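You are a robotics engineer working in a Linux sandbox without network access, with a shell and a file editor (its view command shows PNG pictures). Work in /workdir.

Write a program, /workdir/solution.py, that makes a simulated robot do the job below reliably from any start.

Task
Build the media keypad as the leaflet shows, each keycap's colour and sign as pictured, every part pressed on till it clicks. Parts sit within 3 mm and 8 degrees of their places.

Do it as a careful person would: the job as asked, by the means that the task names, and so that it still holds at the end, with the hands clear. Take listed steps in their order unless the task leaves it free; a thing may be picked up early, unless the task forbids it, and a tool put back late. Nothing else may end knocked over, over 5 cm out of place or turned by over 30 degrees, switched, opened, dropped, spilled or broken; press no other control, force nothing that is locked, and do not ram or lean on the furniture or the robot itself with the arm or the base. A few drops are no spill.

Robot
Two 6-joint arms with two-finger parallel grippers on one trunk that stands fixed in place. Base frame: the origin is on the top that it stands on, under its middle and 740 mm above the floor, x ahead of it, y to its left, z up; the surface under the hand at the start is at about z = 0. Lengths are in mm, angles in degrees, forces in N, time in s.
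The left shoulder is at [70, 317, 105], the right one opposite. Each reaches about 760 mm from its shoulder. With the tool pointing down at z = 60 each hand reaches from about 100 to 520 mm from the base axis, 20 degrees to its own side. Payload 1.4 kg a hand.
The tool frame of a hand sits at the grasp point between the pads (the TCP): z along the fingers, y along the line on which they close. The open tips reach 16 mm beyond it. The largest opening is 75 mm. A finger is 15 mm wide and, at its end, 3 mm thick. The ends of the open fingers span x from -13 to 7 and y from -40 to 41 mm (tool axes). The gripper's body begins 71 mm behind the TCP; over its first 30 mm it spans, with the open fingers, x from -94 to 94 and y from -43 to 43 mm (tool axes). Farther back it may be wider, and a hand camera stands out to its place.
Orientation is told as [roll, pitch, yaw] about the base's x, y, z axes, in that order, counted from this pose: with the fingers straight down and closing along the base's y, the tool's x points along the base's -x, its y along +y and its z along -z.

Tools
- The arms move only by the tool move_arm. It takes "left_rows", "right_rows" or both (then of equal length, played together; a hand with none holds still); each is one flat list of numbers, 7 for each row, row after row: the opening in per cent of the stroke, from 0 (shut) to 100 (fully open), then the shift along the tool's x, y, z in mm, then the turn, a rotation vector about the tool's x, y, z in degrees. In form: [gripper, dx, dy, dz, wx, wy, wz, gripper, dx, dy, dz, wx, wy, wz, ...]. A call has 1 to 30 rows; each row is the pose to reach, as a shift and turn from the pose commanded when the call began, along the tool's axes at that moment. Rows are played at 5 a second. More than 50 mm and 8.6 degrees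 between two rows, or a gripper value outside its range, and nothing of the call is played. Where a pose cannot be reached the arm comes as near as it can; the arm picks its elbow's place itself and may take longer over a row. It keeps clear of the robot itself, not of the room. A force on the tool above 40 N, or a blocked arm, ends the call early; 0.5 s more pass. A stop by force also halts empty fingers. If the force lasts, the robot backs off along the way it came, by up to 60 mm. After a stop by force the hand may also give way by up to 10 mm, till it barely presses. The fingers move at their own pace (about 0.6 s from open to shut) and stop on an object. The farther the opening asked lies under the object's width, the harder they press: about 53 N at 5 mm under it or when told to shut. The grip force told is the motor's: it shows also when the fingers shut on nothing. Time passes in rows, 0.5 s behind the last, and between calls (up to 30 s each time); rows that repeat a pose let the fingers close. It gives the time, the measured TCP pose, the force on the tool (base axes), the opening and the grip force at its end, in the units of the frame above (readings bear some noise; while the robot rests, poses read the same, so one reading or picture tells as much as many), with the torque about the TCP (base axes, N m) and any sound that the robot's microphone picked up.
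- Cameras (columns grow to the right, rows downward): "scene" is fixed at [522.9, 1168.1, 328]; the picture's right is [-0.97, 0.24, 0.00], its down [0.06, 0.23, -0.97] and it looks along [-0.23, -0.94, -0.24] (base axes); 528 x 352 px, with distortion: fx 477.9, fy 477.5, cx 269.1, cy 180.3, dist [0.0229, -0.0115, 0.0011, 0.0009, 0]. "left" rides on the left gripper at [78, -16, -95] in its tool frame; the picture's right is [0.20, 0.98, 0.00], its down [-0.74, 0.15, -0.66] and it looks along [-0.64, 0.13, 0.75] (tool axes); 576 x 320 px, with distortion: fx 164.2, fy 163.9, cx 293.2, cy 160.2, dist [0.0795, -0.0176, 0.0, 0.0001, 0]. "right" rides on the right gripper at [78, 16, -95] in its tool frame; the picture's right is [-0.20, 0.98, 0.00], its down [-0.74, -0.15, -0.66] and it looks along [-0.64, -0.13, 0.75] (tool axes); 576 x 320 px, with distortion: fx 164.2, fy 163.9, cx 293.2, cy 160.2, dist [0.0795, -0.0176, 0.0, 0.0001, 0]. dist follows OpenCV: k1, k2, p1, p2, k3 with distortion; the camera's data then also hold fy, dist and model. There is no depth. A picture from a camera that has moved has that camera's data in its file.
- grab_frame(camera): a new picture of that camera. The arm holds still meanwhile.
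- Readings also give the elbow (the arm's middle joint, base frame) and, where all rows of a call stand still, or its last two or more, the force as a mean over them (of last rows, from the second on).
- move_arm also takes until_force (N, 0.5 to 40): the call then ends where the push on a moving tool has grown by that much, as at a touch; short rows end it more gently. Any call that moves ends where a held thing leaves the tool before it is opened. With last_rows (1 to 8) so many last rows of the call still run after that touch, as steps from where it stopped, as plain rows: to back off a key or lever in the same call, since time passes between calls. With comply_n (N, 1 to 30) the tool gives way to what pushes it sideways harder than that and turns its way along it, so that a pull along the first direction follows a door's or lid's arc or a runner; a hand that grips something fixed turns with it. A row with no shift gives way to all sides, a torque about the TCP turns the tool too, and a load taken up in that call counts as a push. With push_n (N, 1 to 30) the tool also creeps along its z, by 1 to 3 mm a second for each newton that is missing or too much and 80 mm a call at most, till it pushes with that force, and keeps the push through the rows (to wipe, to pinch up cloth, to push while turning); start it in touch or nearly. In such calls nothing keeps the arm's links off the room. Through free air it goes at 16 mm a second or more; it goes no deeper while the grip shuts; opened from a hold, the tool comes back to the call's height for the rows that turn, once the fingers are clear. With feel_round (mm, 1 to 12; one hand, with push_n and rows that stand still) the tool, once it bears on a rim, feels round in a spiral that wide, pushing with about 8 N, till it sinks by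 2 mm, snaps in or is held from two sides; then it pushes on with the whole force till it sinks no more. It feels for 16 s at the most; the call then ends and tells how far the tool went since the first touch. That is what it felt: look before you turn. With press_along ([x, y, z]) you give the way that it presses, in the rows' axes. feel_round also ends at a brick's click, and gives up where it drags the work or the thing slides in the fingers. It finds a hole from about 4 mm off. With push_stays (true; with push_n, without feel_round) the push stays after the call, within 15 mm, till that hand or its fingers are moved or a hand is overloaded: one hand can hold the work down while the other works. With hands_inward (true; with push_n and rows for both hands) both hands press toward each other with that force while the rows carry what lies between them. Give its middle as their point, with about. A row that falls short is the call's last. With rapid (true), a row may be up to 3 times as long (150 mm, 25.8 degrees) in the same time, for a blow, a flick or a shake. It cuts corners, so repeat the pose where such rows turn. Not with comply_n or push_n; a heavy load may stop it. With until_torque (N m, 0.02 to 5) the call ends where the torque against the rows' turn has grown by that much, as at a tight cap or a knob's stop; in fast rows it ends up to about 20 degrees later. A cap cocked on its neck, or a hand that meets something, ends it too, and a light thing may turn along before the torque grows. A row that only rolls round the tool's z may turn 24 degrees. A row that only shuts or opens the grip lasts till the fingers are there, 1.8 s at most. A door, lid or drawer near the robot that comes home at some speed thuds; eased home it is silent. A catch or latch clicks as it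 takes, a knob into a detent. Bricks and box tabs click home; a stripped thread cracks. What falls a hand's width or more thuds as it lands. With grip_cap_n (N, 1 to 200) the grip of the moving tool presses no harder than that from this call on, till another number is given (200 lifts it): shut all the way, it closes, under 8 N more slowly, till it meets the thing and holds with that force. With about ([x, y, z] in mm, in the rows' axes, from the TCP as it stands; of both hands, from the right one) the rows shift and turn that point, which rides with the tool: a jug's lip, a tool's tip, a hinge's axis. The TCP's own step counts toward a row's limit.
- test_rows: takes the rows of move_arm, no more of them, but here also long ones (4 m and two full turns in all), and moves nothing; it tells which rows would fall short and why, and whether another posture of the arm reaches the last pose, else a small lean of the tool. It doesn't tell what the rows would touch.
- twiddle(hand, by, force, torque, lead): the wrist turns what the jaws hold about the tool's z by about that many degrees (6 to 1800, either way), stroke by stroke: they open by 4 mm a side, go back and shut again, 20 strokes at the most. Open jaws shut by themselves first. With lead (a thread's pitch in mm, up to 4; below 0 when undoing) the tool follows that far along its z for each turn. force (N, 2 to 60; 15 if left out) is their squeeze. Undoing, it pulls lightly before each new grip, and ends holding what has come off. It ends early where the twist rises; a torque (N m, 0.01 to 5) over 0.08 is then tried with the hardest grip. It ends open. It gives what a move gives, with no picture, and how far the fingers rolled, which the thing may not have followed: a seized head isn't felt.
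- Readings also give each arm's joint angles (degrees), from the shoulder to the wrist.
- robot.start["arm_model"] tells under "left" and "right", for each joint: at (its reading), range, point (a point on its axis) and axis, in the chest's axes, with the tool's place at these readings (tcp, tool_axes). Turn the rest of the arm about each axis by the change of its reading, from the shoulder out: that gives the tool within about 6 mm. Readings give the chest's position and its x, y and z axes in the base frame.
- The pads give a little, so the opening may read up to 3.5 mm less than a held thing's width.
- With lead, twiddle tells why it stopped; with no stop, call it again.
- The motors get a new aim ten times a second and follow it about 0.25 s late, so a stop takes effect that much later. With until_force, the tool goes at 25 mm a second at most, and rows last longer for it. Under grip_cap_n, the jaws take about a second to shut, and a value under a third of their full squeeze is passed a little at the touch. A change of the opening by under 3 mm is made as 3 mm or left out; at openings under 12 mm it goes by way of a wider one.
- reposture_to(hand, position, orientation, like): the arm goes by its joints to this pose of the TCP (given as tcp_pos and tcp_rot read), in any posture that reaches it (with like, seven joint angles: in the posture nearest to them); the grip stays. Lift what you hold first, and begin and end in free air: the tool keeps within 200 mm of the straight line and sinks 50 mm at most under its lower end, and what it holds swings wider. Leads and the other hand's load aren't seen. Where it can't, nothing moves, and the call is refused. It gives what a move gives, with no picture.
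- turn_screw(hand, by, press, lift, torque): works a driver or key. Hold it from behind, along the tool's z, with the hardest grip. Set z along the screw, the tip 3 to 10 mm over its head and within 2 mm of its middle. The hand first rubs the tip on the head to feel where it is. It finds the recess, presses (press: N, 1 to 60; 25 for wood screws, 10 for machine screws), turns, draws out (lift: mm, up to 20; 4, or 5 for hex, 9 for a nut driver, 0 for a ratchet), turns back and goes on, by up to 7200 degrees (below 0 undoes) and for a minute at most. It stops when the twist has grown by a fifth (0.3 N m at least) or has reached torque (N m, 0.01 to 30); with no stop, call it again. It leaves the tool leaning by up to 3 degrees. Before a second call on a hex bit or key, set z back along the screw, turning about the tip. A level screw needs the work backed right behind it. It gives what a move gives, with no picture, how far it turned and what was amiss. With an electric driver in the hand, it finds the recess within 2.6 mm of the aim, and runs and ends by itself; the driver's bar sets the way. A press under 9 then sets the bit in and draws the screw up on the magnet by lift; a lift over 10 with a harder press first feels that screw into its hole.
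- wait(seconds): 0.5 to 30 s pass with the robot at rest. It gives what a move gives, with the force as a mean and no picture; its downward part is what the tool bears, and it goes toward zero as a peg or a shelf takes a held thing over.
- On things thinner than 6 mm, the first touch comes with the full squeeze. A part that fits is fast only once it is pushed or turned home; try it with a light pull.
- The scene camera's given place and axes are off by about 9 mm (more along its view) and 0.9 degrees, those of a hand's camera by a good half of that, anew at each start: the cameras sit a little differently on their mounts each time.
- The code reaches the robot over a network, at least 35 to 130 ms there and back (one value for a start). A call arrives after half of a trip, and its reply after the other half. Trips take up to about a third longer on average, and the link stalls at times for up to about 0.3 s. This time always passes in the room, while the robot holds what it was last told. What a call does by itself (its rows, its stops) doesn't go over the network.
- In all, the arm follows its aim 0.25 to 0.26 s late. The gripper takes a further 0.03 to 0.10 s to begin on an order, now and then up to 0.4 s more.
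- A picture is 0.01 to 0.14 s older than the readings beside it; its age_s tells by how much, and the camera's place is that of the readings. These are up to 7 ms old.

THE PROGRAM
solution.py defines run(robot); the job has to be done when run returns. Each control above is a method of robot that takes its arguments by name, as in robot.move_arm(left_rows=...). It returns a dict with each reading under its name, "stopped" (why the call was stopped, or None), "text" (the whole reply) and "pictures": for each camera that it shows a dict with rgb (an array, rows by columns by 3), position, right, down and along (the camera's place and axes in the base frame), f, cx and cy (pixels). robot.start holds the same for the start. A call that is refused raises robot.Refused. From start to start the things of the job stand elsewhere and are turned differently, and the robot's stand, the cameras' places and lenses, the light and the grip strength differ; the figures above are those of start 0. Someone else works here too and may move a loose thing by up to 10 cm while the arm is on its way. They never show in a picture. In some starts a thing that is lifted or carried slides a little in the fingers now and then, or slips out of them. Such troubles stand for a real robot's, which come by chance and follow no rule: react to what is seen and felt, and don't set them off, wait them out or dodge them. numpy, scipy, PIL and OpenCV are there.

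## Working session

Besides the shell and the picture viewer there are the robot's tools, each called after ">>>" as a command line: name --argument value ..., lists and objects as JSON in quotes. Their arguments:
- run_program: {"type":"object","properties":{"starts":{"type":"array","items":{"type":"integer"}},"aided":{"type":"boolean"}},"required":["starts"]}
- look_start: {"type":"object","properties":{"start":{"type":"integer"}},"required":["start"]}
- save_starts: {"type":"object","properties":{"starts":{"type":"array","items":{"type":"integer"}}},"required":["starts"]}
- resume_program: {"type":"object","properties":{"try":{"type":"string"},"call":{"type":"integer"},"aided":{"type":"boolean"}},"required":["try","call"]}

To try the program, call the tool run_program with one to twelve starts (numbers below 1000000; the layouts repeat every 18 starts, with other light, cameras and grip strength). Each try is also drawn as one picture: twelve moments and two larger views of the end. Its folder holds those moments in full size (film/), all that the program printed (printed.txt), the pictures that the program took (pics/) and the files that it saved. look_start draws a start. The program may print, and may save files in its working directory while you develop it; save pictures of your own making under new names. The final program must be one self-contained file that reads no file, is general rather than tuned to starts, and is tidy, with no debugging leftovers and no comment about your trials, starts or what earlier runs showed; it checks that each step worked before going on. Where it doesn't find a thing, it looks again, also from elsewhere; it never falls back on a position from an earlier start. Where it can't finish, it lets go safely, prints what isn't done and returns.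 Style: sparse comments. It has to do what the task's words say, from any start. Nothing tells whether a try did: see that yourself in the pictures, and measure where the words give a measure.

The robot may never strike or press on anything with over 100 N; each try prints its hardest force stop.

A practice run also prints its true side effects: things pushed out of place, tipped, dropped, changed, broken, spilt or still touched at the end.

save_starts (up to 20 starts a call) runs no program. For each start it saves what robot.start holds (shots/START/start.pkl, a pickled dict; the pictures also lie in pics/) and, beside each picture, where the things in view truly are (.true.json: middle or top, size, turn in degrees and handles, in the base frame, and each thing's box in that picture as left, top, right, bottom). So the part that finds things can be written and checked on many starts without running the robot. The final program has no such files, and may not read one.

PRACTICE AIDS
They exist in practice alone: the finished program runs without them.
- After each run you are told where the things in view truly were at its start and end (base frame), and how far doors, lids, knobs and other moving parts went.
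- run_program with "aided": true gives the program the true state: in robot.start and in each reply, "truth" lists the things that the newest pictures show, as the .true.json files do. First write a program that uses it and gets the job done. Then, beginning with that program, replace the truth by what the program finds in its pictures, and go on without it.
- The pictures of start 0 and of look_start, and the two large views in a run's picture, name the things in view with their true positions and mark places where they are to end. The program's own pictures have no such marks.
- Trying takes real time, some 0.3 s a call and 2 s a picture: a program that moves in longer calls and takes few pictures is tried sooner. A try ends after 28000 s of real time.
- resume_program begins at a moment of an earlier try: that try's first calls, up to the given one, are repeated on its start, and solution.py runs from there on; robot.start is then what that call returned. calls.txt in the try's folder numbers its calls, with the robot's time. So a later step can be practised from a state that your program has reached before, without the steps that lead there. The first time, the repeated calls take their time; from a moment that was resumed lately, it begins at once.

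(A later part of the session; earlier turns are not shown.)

View /workdir/dev/v.png

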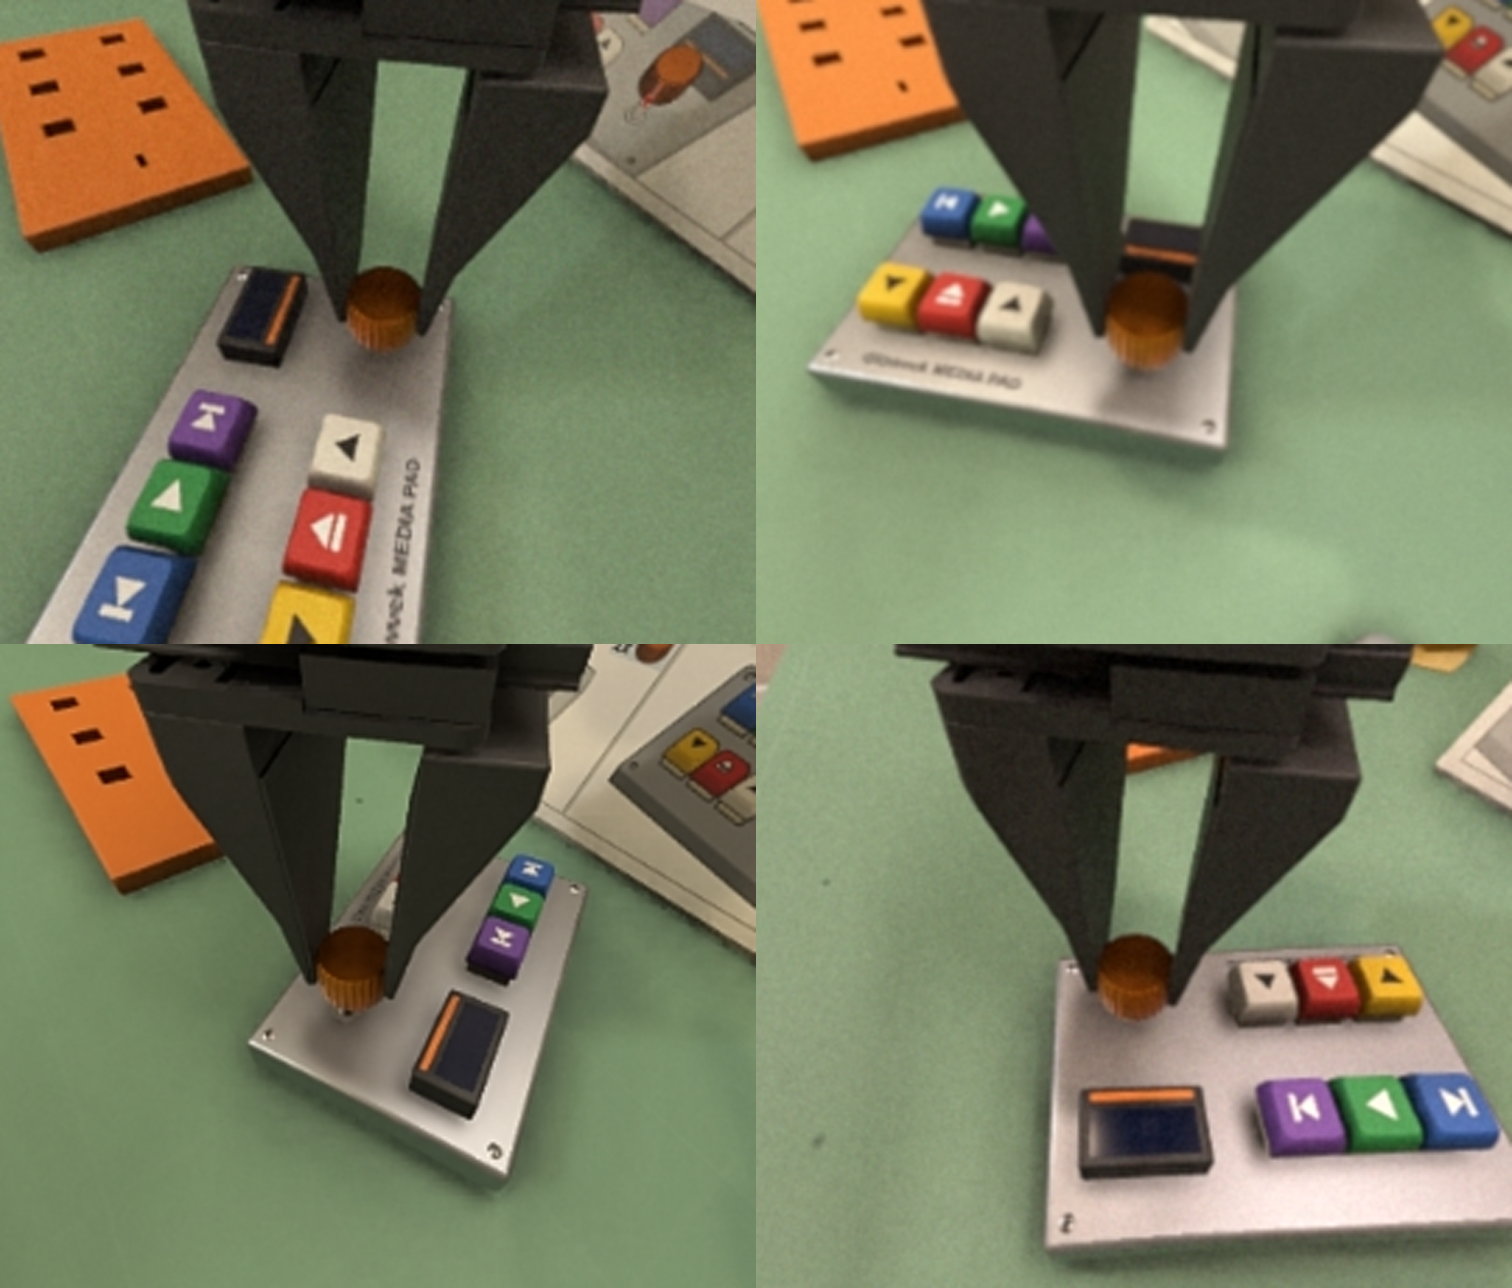

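```bash
cd /workdir && python - <<'E'
import glob,cv2,numpy as np
fs=sorted(glob.glob('runs/004_start2/pics/*_left.png'))[1:9]
ims=[cv2.resize(cv2.imread(f)[::-1,::-1][:,60:520],None,fx=1.7,fy=1.7,interpolation=cv2.INTER_CUBIC) for f in fs[2:8:2]+fs[7:8]]
cv2.imwrite('dev/v.png',np.vstack([np.hstack(ims[:2]),np.hstack(ims[2:])]))
E
```

```text
(no output)
```

View /workdir/dev/v.png

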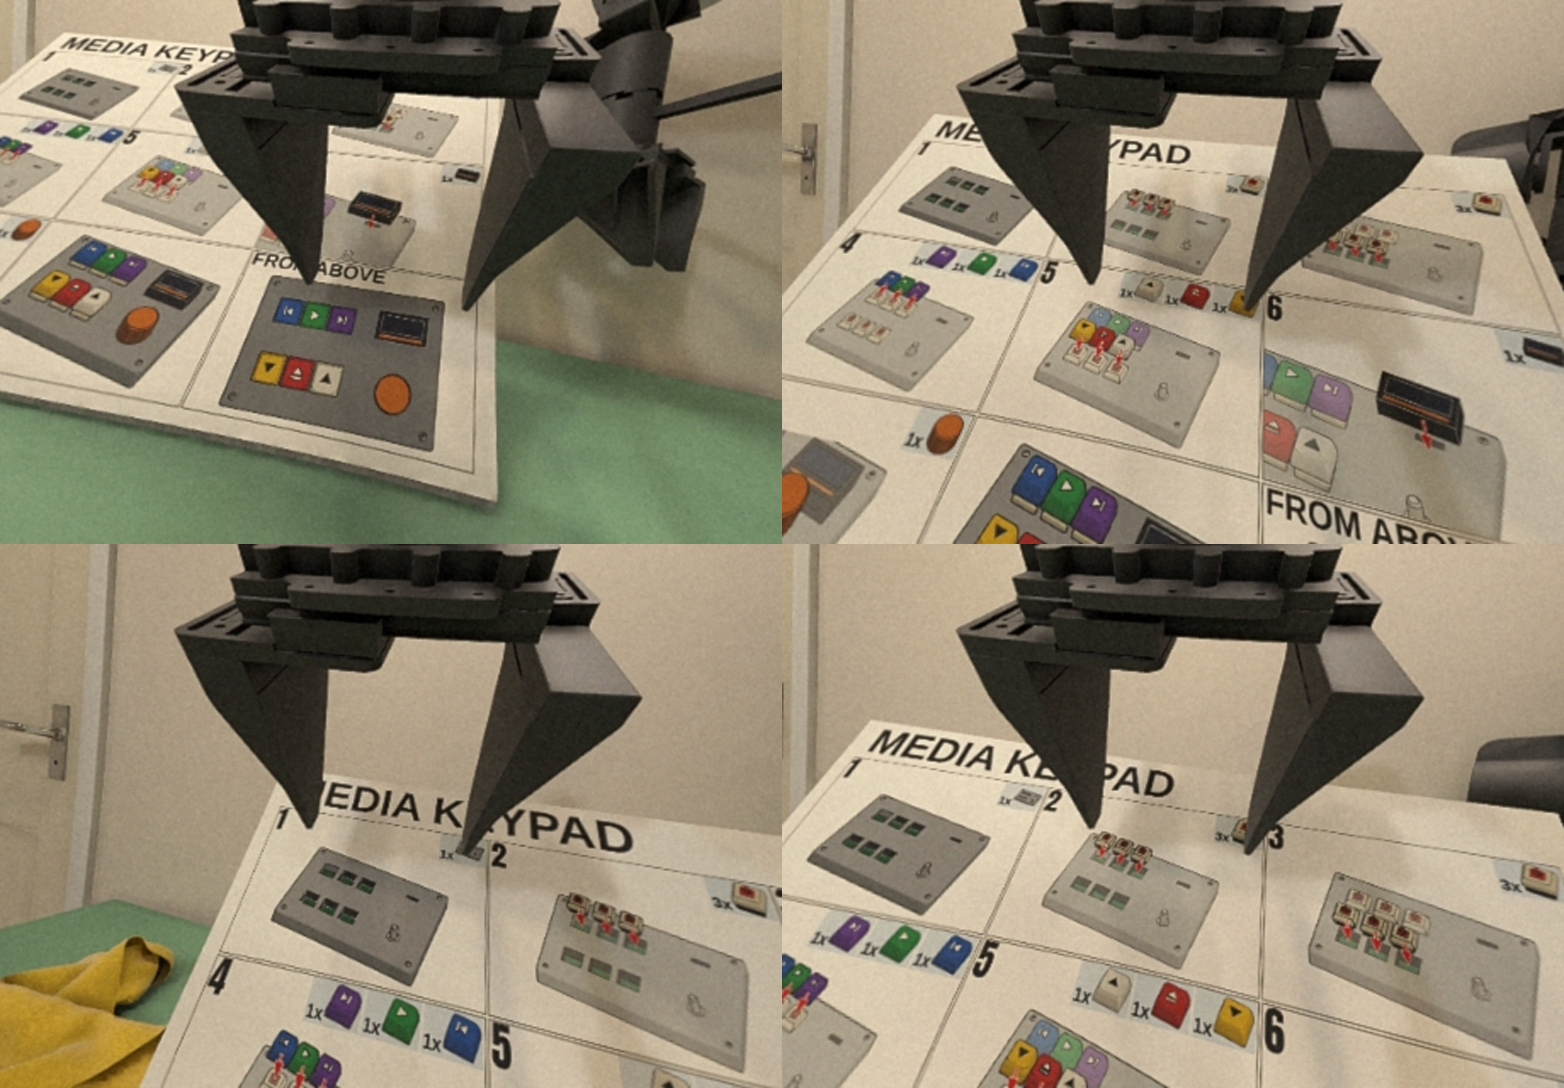

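>>> run_program --starts '[331,332,333,334,335]' --aided false

```text
start 331: the program ran to its end; ended at 1113 s after 730 calls; force stops 0; side effects: none; picture: runs/054_start331/film.png
truly, at the start (base frame, mm): keypad case middle [315.0, 311.0, 14.0], turned 165.0 degrees; key switch middle [569.0, 380.0, 8.0], turned 13.0 degrees; key switch middle [524.0, 406.0, 8.0], turned -82.0 degrees; key switch middle [589.0, 439.0, 8.0], turned 79.0 degrees; key switch middle [530.0, 536.0, 14.0], turned -135.0 degrees; key switch middle [558.0, 572.0, 8.0], turned 30.0 degrees; key switch middle [516.0, 594.0, 8.0], turned 93.0 degrees; blue keycap middle [175.0, 174.0, 9.0], turned -147.0 degrees; green keycap middle [241.0, 159.0, 9.0], turned -147.0 degrees; purple keycap middle [135.0, 147.0, 9.0], turned -147.0 degrees; yellow keycap middle [161.0, 107.0, 9.0], turned -147.0 degrees; red keycap middle [215.0, 200.0, 9.0], turned -147.0 degrees; white keycap middle [201.0, 133.0, 9.0], turned -147.0 degrees; display module middle [381.0, 437.0, 10.0], turned 178.0 degrees; copper knob middle [106.0, 100.0, 12.0], turned -147.0 degrees; switch holder middle [495.0, 467.0, 6.0], turned -135.0 degrees
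truly, at the end (base frame, mm): keypad case middle [315.0, 312.0, 14.0], turned 165.0 degrees; key switch middle [314.0, 292.0, 19.0], turned 75.0 degrees; key switch middle [324.0, 329.0, 19.0], turned -14.0 degrees; blue keycap middle [351.0, 283.0, 28.0], turned 165.0 degrees; green keycap middle [333.0, 287.0, 28.0], turned 166.0 degrees; purple keycap middle [314.0, 292.0, 28.0], turned 164.0 degrees; yellow keycap middle [361.0, 319.0, 28.0], turned 165.0 degrees; red keycap middle [342.0, 324.0, 28.0], turned 166.0 degrees; white keycap middle [324.0, 329.0, 28.0], turned 165.0 degrees; display module middle [274.0, 302.0, 20.0], turned 164.0 degrees; copper knob middle [284.0, 341.0, 25.0], turned -130.0 degrees; keycap tray middle [167.0, 141.0, 5.0], turned -147.0 degrees; switch holder middle [495.0, 463.0, 6.0], turned -135.0 degrees; keypad leaflet middle [469.0, 94.0, 133.0], turned -149.0 degrees
The keypad is built.

start 332: the program ran to its end; ended at 1018 s after 657 calls; force stops 0; side effects: none; picture: runs/054_start332/film.png
truly, at the start (base frame, mm): keypad case middle [388.0, 270.0, 14.0], turned 147.0 degrees; key switch middle [595.0, 526.0, 8.0], turned -141.0 degrees; key switch middle [613.0, 434.0, 8.0], turned 72.0 degrees; key switch middle [522.0, 399.0, 8.0], turned -20.0 degrees; key switch middle [549.0, 568.0, 9.0], turned -45.0 degrees; key switch middle [496.0, 502.0, 14.0], turned -135.0 degrees; key switch middle [470.0, 537.0, 8.0], turned -70.0 degrees; blue keycap middle [168.0, 172.0, 9.0], turned -138.0 degrees; green keycap middle [236.0, 168.0, 9.0], turned -138.0 degrees; purple keycap middle [132.0, 140.0, 9.0], turned -138.0 degrees; yellow keycap middle [164.0, 104.0, 9.0], turned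 -138.0 degrees; red keycap middle [204.0, 204.0, 9.0], turned -138.0 degrees; white keycap middle [200.0, 136.0, 9.0], turned -138.0 degrees; display module middle [487.0, 359.0, 6.0], turned 72.0 degrees; copper knob middle [111.0, 89.0, 12.0], turned -138.0 degrees; keypad leaflet middle [484.0, 58.0, 133.0], turned -140.0 degrees
truly, at the end (base frame, mm): keypad case middle [388.0, 271.0, 14.0], turned 148.0 degrees; key switch middle [401.0, 285.0, 19.0], turned -32.0 degrees; key switch middle [381.0, 253.0, 19.0], turned -122.0 degrees; blue keycap middle [413.0, 233.0, 28.0], turned 147.0 degrees; green keycap middle [397.0, 243.0, 28.0], turned 147.0 degrees; purple keycap middle [381.0, 253.0, 28.0], turned 147.0 degrees; yellow keycap middle [434.0, 265.0, 28.0], turned 147.0 degrees; red keycap middle [418.0, 275.0, 28.0], turned 146.0 degrees; white keycap middle [401.0, 285.0, 28.0], turned 147.0 degrees; display module middle [346.0, 274.0, 20.0], turned 148.0 degrees; copper knob middle [367.0, 308.0, 25.0], turned -134.0 degrees; switch holder middle [495.0, 467.0, 6.0], turned -135.0 degrees; keypad leaflet middle [484.0, 58.0, 133.0], turned -140.0 degrees; keycap tray middle [166.0, 138.0, 5.0], turned -138.0 degrees; yellow polishing cloth middle [766.0, 380.0, 18.0], its own corners [[804.0, 313.0, 1.0], [874.0, 362.0, 7.0], [690.0, 423.0, 1.0], [671.0, 297.0, 1.0]], 29% lying open
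switch 3: the fingers shut on nothing; trying again
The keypad is built.

start 333: the program ran to its end; ended at 962 s after 619 calls; force stops 0; side effects: none; picture: runs/054_start333/film.png
truly, at the start (base frame, mm): keypad case middle [353.0, 360.0, 14.0], turned 129.0 degrees; key switch middle [586.0, 518.0, 8.0], turned -116.0 degrees; key switch middle [604.0, 433.0, 8.0], turned -32.0 degrees; key switch middle [625.0, 500.0, 8.0], turned -107.0 degrees; key switch middle [469.0, 406.0, 8.0], turned -109.0 degrees; key switch middle [496.0, 382.0, 8.0], turned 135.0 degrees; key switch middle [421.0, 451.0, 8.0], turned 86.0 degrees; blue keycap middle [206.0, 215.0, 9.0], turned -129.0 degrees; green keycap middle [274.0, 222.0, 9.0], turned -129.0 degrees; purple keycap middle [176.0, 178.0, 9.0], turned -129.0 degrees; yellow keycap middle [213.0, 148.0, 9.0], turned -129.0 degrees; red keycap middle [237.0, 252.0, 9.0], turned -129.0 degrees; white keycap middle [244.0, 185.0, 9.0], turned -129.0 degrees; display module middle [500.0, 497.0, 14.0], turned -121.0 degrees; copper knob middle [163.0, 124.0, 12.0], turned -129.0 degrees; keycap tray middle [210.0, 181.0, 5.0], turned -129.0 degrees
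truly, at the end (base frame, mm): keypad case middle [353.0, 360.0, 14.0], turned 129.0 degrees; key switch middle [382.0, 354.0, 19.0], turned 129.0 degrees; key switch middle [394.0, 339.0, 19.0], turned -141.0 degrees; key switch middle [370.0, 369.0, 19.0], turned 129.0 degrees; key switch middle [365.0, 315.0, 19.0], turned 129.0 degrees; key switch middle [341.0, 345.0, 19.0], turned 128.0 degrees; key switch middle [353.0, 330.0, 19.0], turned 39.0 degrees; blue keycap middle [365.0, 315.0, 28.0], turned 129.0 degrees; green keycap middle [353.0, 330.0, 28.0], turned 129.0 degrees; purple keycap middle [341.0, 345.0, 28.0], turned 128.0 degrees; yellow keycap middle [394.0, 339.0, 28.0], turned 127.0 degrees; red keycap middle [382.0, 354.0, 28.0], turned 129.0 degrees; white keycap middle [370.0, 369.0, 28.0], turned 127.0 degrees; display module middle [313.0, 377.0, 20.0], turned 130.0 degrees; copper knob middle [344.0, 402.0, 25.0], turned -126.0 degrees; switch holder middle [535.0, 559.0, 6.0], turned -121.0 degrees
The keypad is built.

start 334: the program ran to its end; ended at 1000 s after 619 calls; force stops 0; side effects: none; picture: runs/054_start334/film.png
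truly, at the start (base frame, mm): keypad case middle [310.0, 305.0, 14.0], turned 58.0 degrees; key switch middle [523.0, 409.0, 9.0], turned 115.0 degrees; key switch middle [576.0, 416.0, 8.0], turned -81.0 degrees; key switch middle [496.0, 434.0, 14.0], turned -135.0 degrees; key switch middle [530.0, 536.0, 14.0], turned -135.0 degrees; key switch middle [383.0, 450.0, 8.0], turned -150.0 degrees; key switch middle [430.0, 362.0, 8.0], turned -105.0 degrees; blue keycap middle [177.0, 176.0, 9.0], turned -130.0 degrees; green keycap middle [245.0, 181.0, 9.0], turned -130.0 degrees; purple keycap middle [146.0, 139.0, 9.0], turned -130.0 degrees; yellow keycap middle [182.0, 108.0, 9.0], turned -130.0 degrees; red keycap middle [208.0, 213.0, 9.0], turned -130.0 degrees; white keycap middle [214.0, 145.0, 9.0], turned -130.0 degrees; display module middle [579.0, 544.0, 9.0], turned 72.0 degrees; copper knob middle [132.0, 86.0, 12.0], turned -130.0 degrees; keypad leaflet middle [462.0, 0.0, 133.0], turned -137.0 degrees
truly, at the end (base frame, mm): keypad case middle [309.0, 305.0, 14.0], turned 58.0 degrees; key switch middle [303.0, 259.0, 19.0], turned -32.0 degrees; key switch middle [313.0, 275.0, 19.0], turned -32.0 degrees; key switch middle [323.0, 291.0, 19.0], turned -121.0 degrees; blue keycap middle [271.0, 279.0, 28.0], turned 58.0 degrees; green keycap middle [281.0, 295.0, 28.0], turned 58.0 degrees; purple keycap middle [291.0, 312.0, 28.0], turned 58.0 degrees; yellow keycap middle [303.0, 259.0, 28.0], turned 57.0 degrees; red keycap middle [313.0, 275.0, 28.0], turned 58.0 degrees; white keycap middle [323.0, 291.0, 28.0], turned 56.0 degrees; display module middle [313.0, 348.0, 19.0], turned 58.0 degrees; copper knob middle [347.0,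 326.0, 25.0], turned -140.0 degrees; switch holder middle [491.0, 461.0, 6.0], turned -135.0 degrees; keycap tray middle [180.0, 142.0, 5.0], turned -130.0 degrees; keypad leaflet middle [462.0, 0.0, 133.0], turned -137.0 degrees; yellow polishing cloth middle [766.0, 380.0, 18.0], its own corners [[804.0, 313.0, 1.0], [874.0, 362.0, 7.0], [690.0, 423.0, 1.0], [671.0, 297.0, 1.0]], 29% lying open
The keypad is built.

start 335: the program ran to its end; ended at 725 s after 480 calls; force stops 0; side effects: none; picture: runs/054_start335/film.png
truly, at the start (base frame, mm): keypad case middle [386.0, 308.0, 14.0], turned -94.0 degrees; key switch middle [639.0, 525.0, 8.0], turned 156.0 degrees; key switch middle [620.0, 458.0, 8.0], turned -77.0 degrees; key switch middle [577.0, 414.0, 8.0], turned 1.0 degrees; key switch middle [517.0, 585.0, 8.0], turned 158.0 degrees; key switch middle [447.0, 515.0, 8.0], turned 81.0 degrees; key switch middle [467.0, 403.0, 8.0], turned -44.0 degrees; blue keycap middle [184.0, 231.0, 9.0], turned -131.0 degrees; green keycap middle [252.0, 235.0, 9.0], turned -131.0 degrees; purple keycap middle [153.0, 194.0, 9.0], turned -131.0 degrees; yellow keycap middle [189.0, 163.0, 9.0], turned -131.0 degrees; red keycap middle [216.0, 267.0, 9.0], turned -131.0 degrees; white keycap middle [220.0, 199.0, 9.0], turned -131.0 degrees; display module middle [402.0, 456.0, 6.0], turned -60.0 degrees; copper knob middle [138.0, 141.0, 12.0], turned -131.0 degrees; switch holder middle [530.0, 502.0, 6.0], turned -135.0 degrees
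truly, at the end (base frame, mm): keypad case middle [386.0, 308.0, 14.0], turned -94.0 degrees; key switch middle [639.0, 525.0, 8.0], turned 156.0 degrees; key switch middle [620.0, 458.0, 8.0], turned -77.0 degrees; key switch middle [374.0, 183.0, 8.0], turned 68.0 degrees; key switch middle [517.0, 585.0, 8.0], turned 158.0 degrees; key switch middle [408.0, 328.0, 22.0], turned -143.0 degrees; key switch middle [408.0, 349.0, 19.0], turned -4.0 degrees; blue keycap middle [184.0, 231.0, 9.0], turned -131.0 degrees; green keycap middle [252.0, 235.0, 9.0], turned -131.0 degrees; purple keycap middle [153.0, 194.0, 9.0], turned -131.0 degrees; yellow keycap middle [189.0, 163.0, 9.0], turned -131.0 degrees; red keycap middle [216.0, 267.0, 9.0], turned -131.0 degrees; white keycap middle [220.0, 199.0, 9.0], turned -131.0 degrees; display module middle [402.0, 456.0, 6.0], turned -60.0 degrees; copper knob middle [138.0, 141.0, 12.0], turned -131.0 degrees; keycap tray middle [186.0, 197.0, 5.0], turned -131.0 degrees
switch 2: no click was heard; trying again
switch 2: it is not where it was; trying again
switch 2: something on the case is in the way; trying again
switch 2: something on the case is in the way; trying again
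switch 2: something on the case is in the way; trying again
switch 2: something on the case is in the way; trying again
switch 2: something on the case is in the way; trying again
Stopped: the switch 2 could not be fitted.
Not fitted: switch 2, switch 3, switch 4, switch 5, switch 6, blue keycap, green keycap, purple keycap, yellow keycap, red keycap, white keycap, display, knob
```

```bash
cd /workdir; ls runs/054_start335/pics/*_left.png | sed 's/.*\///;s/_left.png//' | tr '\n' ' '; sed -n 60,175p runs/054_start335/calls.txt | awk '{printf "%s:%s:%s ", $1,$2,substr($4,1,1)}'
```

```text
000 003 005 008 010 014 017 020 023 025 029 039 042 049 071 082 086 093 114 117 120 122 126 136 148 157 160 177 179 182 185 193 196 212 214 217 220 227 231 246 248 250 253 258 270 275 288 302 322 324 326 329 338 341 357 359 361 365 372 375 391 393 395 398 405 408 421 435 456 458 460 463 473 476 490 503 523 525 527 60:116.0:m 61:118.6:m 62:120.0:m 63:120.8:m 64:122.3:m 65:122.4:g 66:124.1:m 67:125.1:m 68:127.3:m 69:127.3:g 70:128.9:m 71:129.7:m 72:131.4:m 73:132.6:m 74:133.6:m 75:133.7:g 76:134.8:m 77:136.8:m 78:138.0:m 79:139.2:m 80:140.9:m 81:142.5:m 82:143.3:m 83:144.1:m 84:144.9:m 85:145.7:m 86:146.5:m 87:147.3:m 88:149.2:m 89:150.2:m 90:156.8:m 91:158.4:m 92:159.3:m 93:159.4:g 94:161.0:m 95:165.0:m 96:165.1:g 97:169.1:m 98:169.2:g 99:173.7:m 100:173.8:g 101:179.5:m 102:180.4:m 103:180.5:g 104:184.1:m 105:185.1:m 106:187.9:m 107:189.3:m 108:190.1:m 109:191.1:m 110:192.1:m 111:193.7:m 112:193.7:g 113:195.2:m 114:200.4:m 115:201.8:m 116:203.6:m 117:204.8:m 118:206.0:m 119:208.1:m 120:210.5:m 121:211.5:m 122:211.6:g 123:214.3:m 124:215.1:m 125:215.9:m 126:218.3:m 127:219.7:m 128:220.4:m 129:222.0:m 130:222.1:g 131:223.6:m 132:225.6:m 133:225.7:g 134:227.1:m 135:228.3:m 136:229.2:m 137:230.0:m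 138:230.8:m 139:231.8:m 140:238.1:m 141:239.5:m 142:241.3:m 143:242.5:m 144:243.7:m 145:244.8:m 146:246.2:m 147:248.0:m 148:248.1:g 149:251.4:m 150:251.4:g 151:257.0:m 152:257.0:g 153:260.9:m 154:261.9:m 155:262.0:g 156:264.8:m 157:265.6:m 158:266.4:m 159:268.8:m 160:270.2:m 161:271.8:m 162:271.8:g 163:273.3:m 164:277.5:m 165:277.6:g 166:279.0:m 167:280.0:m 168:280.7:m 169:281.5:m 170:282.3:m 171:283.3:m 172:288.0:m 173:289.4:m 174:291.2:m 175:292.4:m 
```

```bash
cd /workdir && cat > dev/pp.py <<'E'
import sys,cv2,numpy as np
run=sys.argv[1]; ns=sys.argv[2].split(','); k=float(sys.argv[3]) if len(sys.argv)>3 else 2.6
box=[int(v) for v in sys.argv[4].split(',')] if len(sys.argv)>4 else (90,240,190,390)
ims=[]
for n in ns:
    im=cv2.imread(f'/workdir/runs/{run}/pics/{int(n):03d}_left.png')[::-1,::-1][box[0]:box[1],box[2]:box[3]]
    im=cv2.resize(im,None,fx=k,fy=k,interpolation=cv2.INTER_CUBIC); cv2.putText(im,n,(5,20),0,0.7,(0,255,255),2); ims.append(im)
c=max(1,1600//ims[0].shape[1])
while len(ims)%c: ims.append(ims[0]*0)
cv2.imwrite('/workdir/dev/v.png',np.vstack([np.hstack(ims[i:i+c]) for i in range(0,len(ims),c)]))
E
python dev/pp.py 054_start335 71,82,86,93,114,117,120,122,126 2.6
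```

```text
(no output)
```

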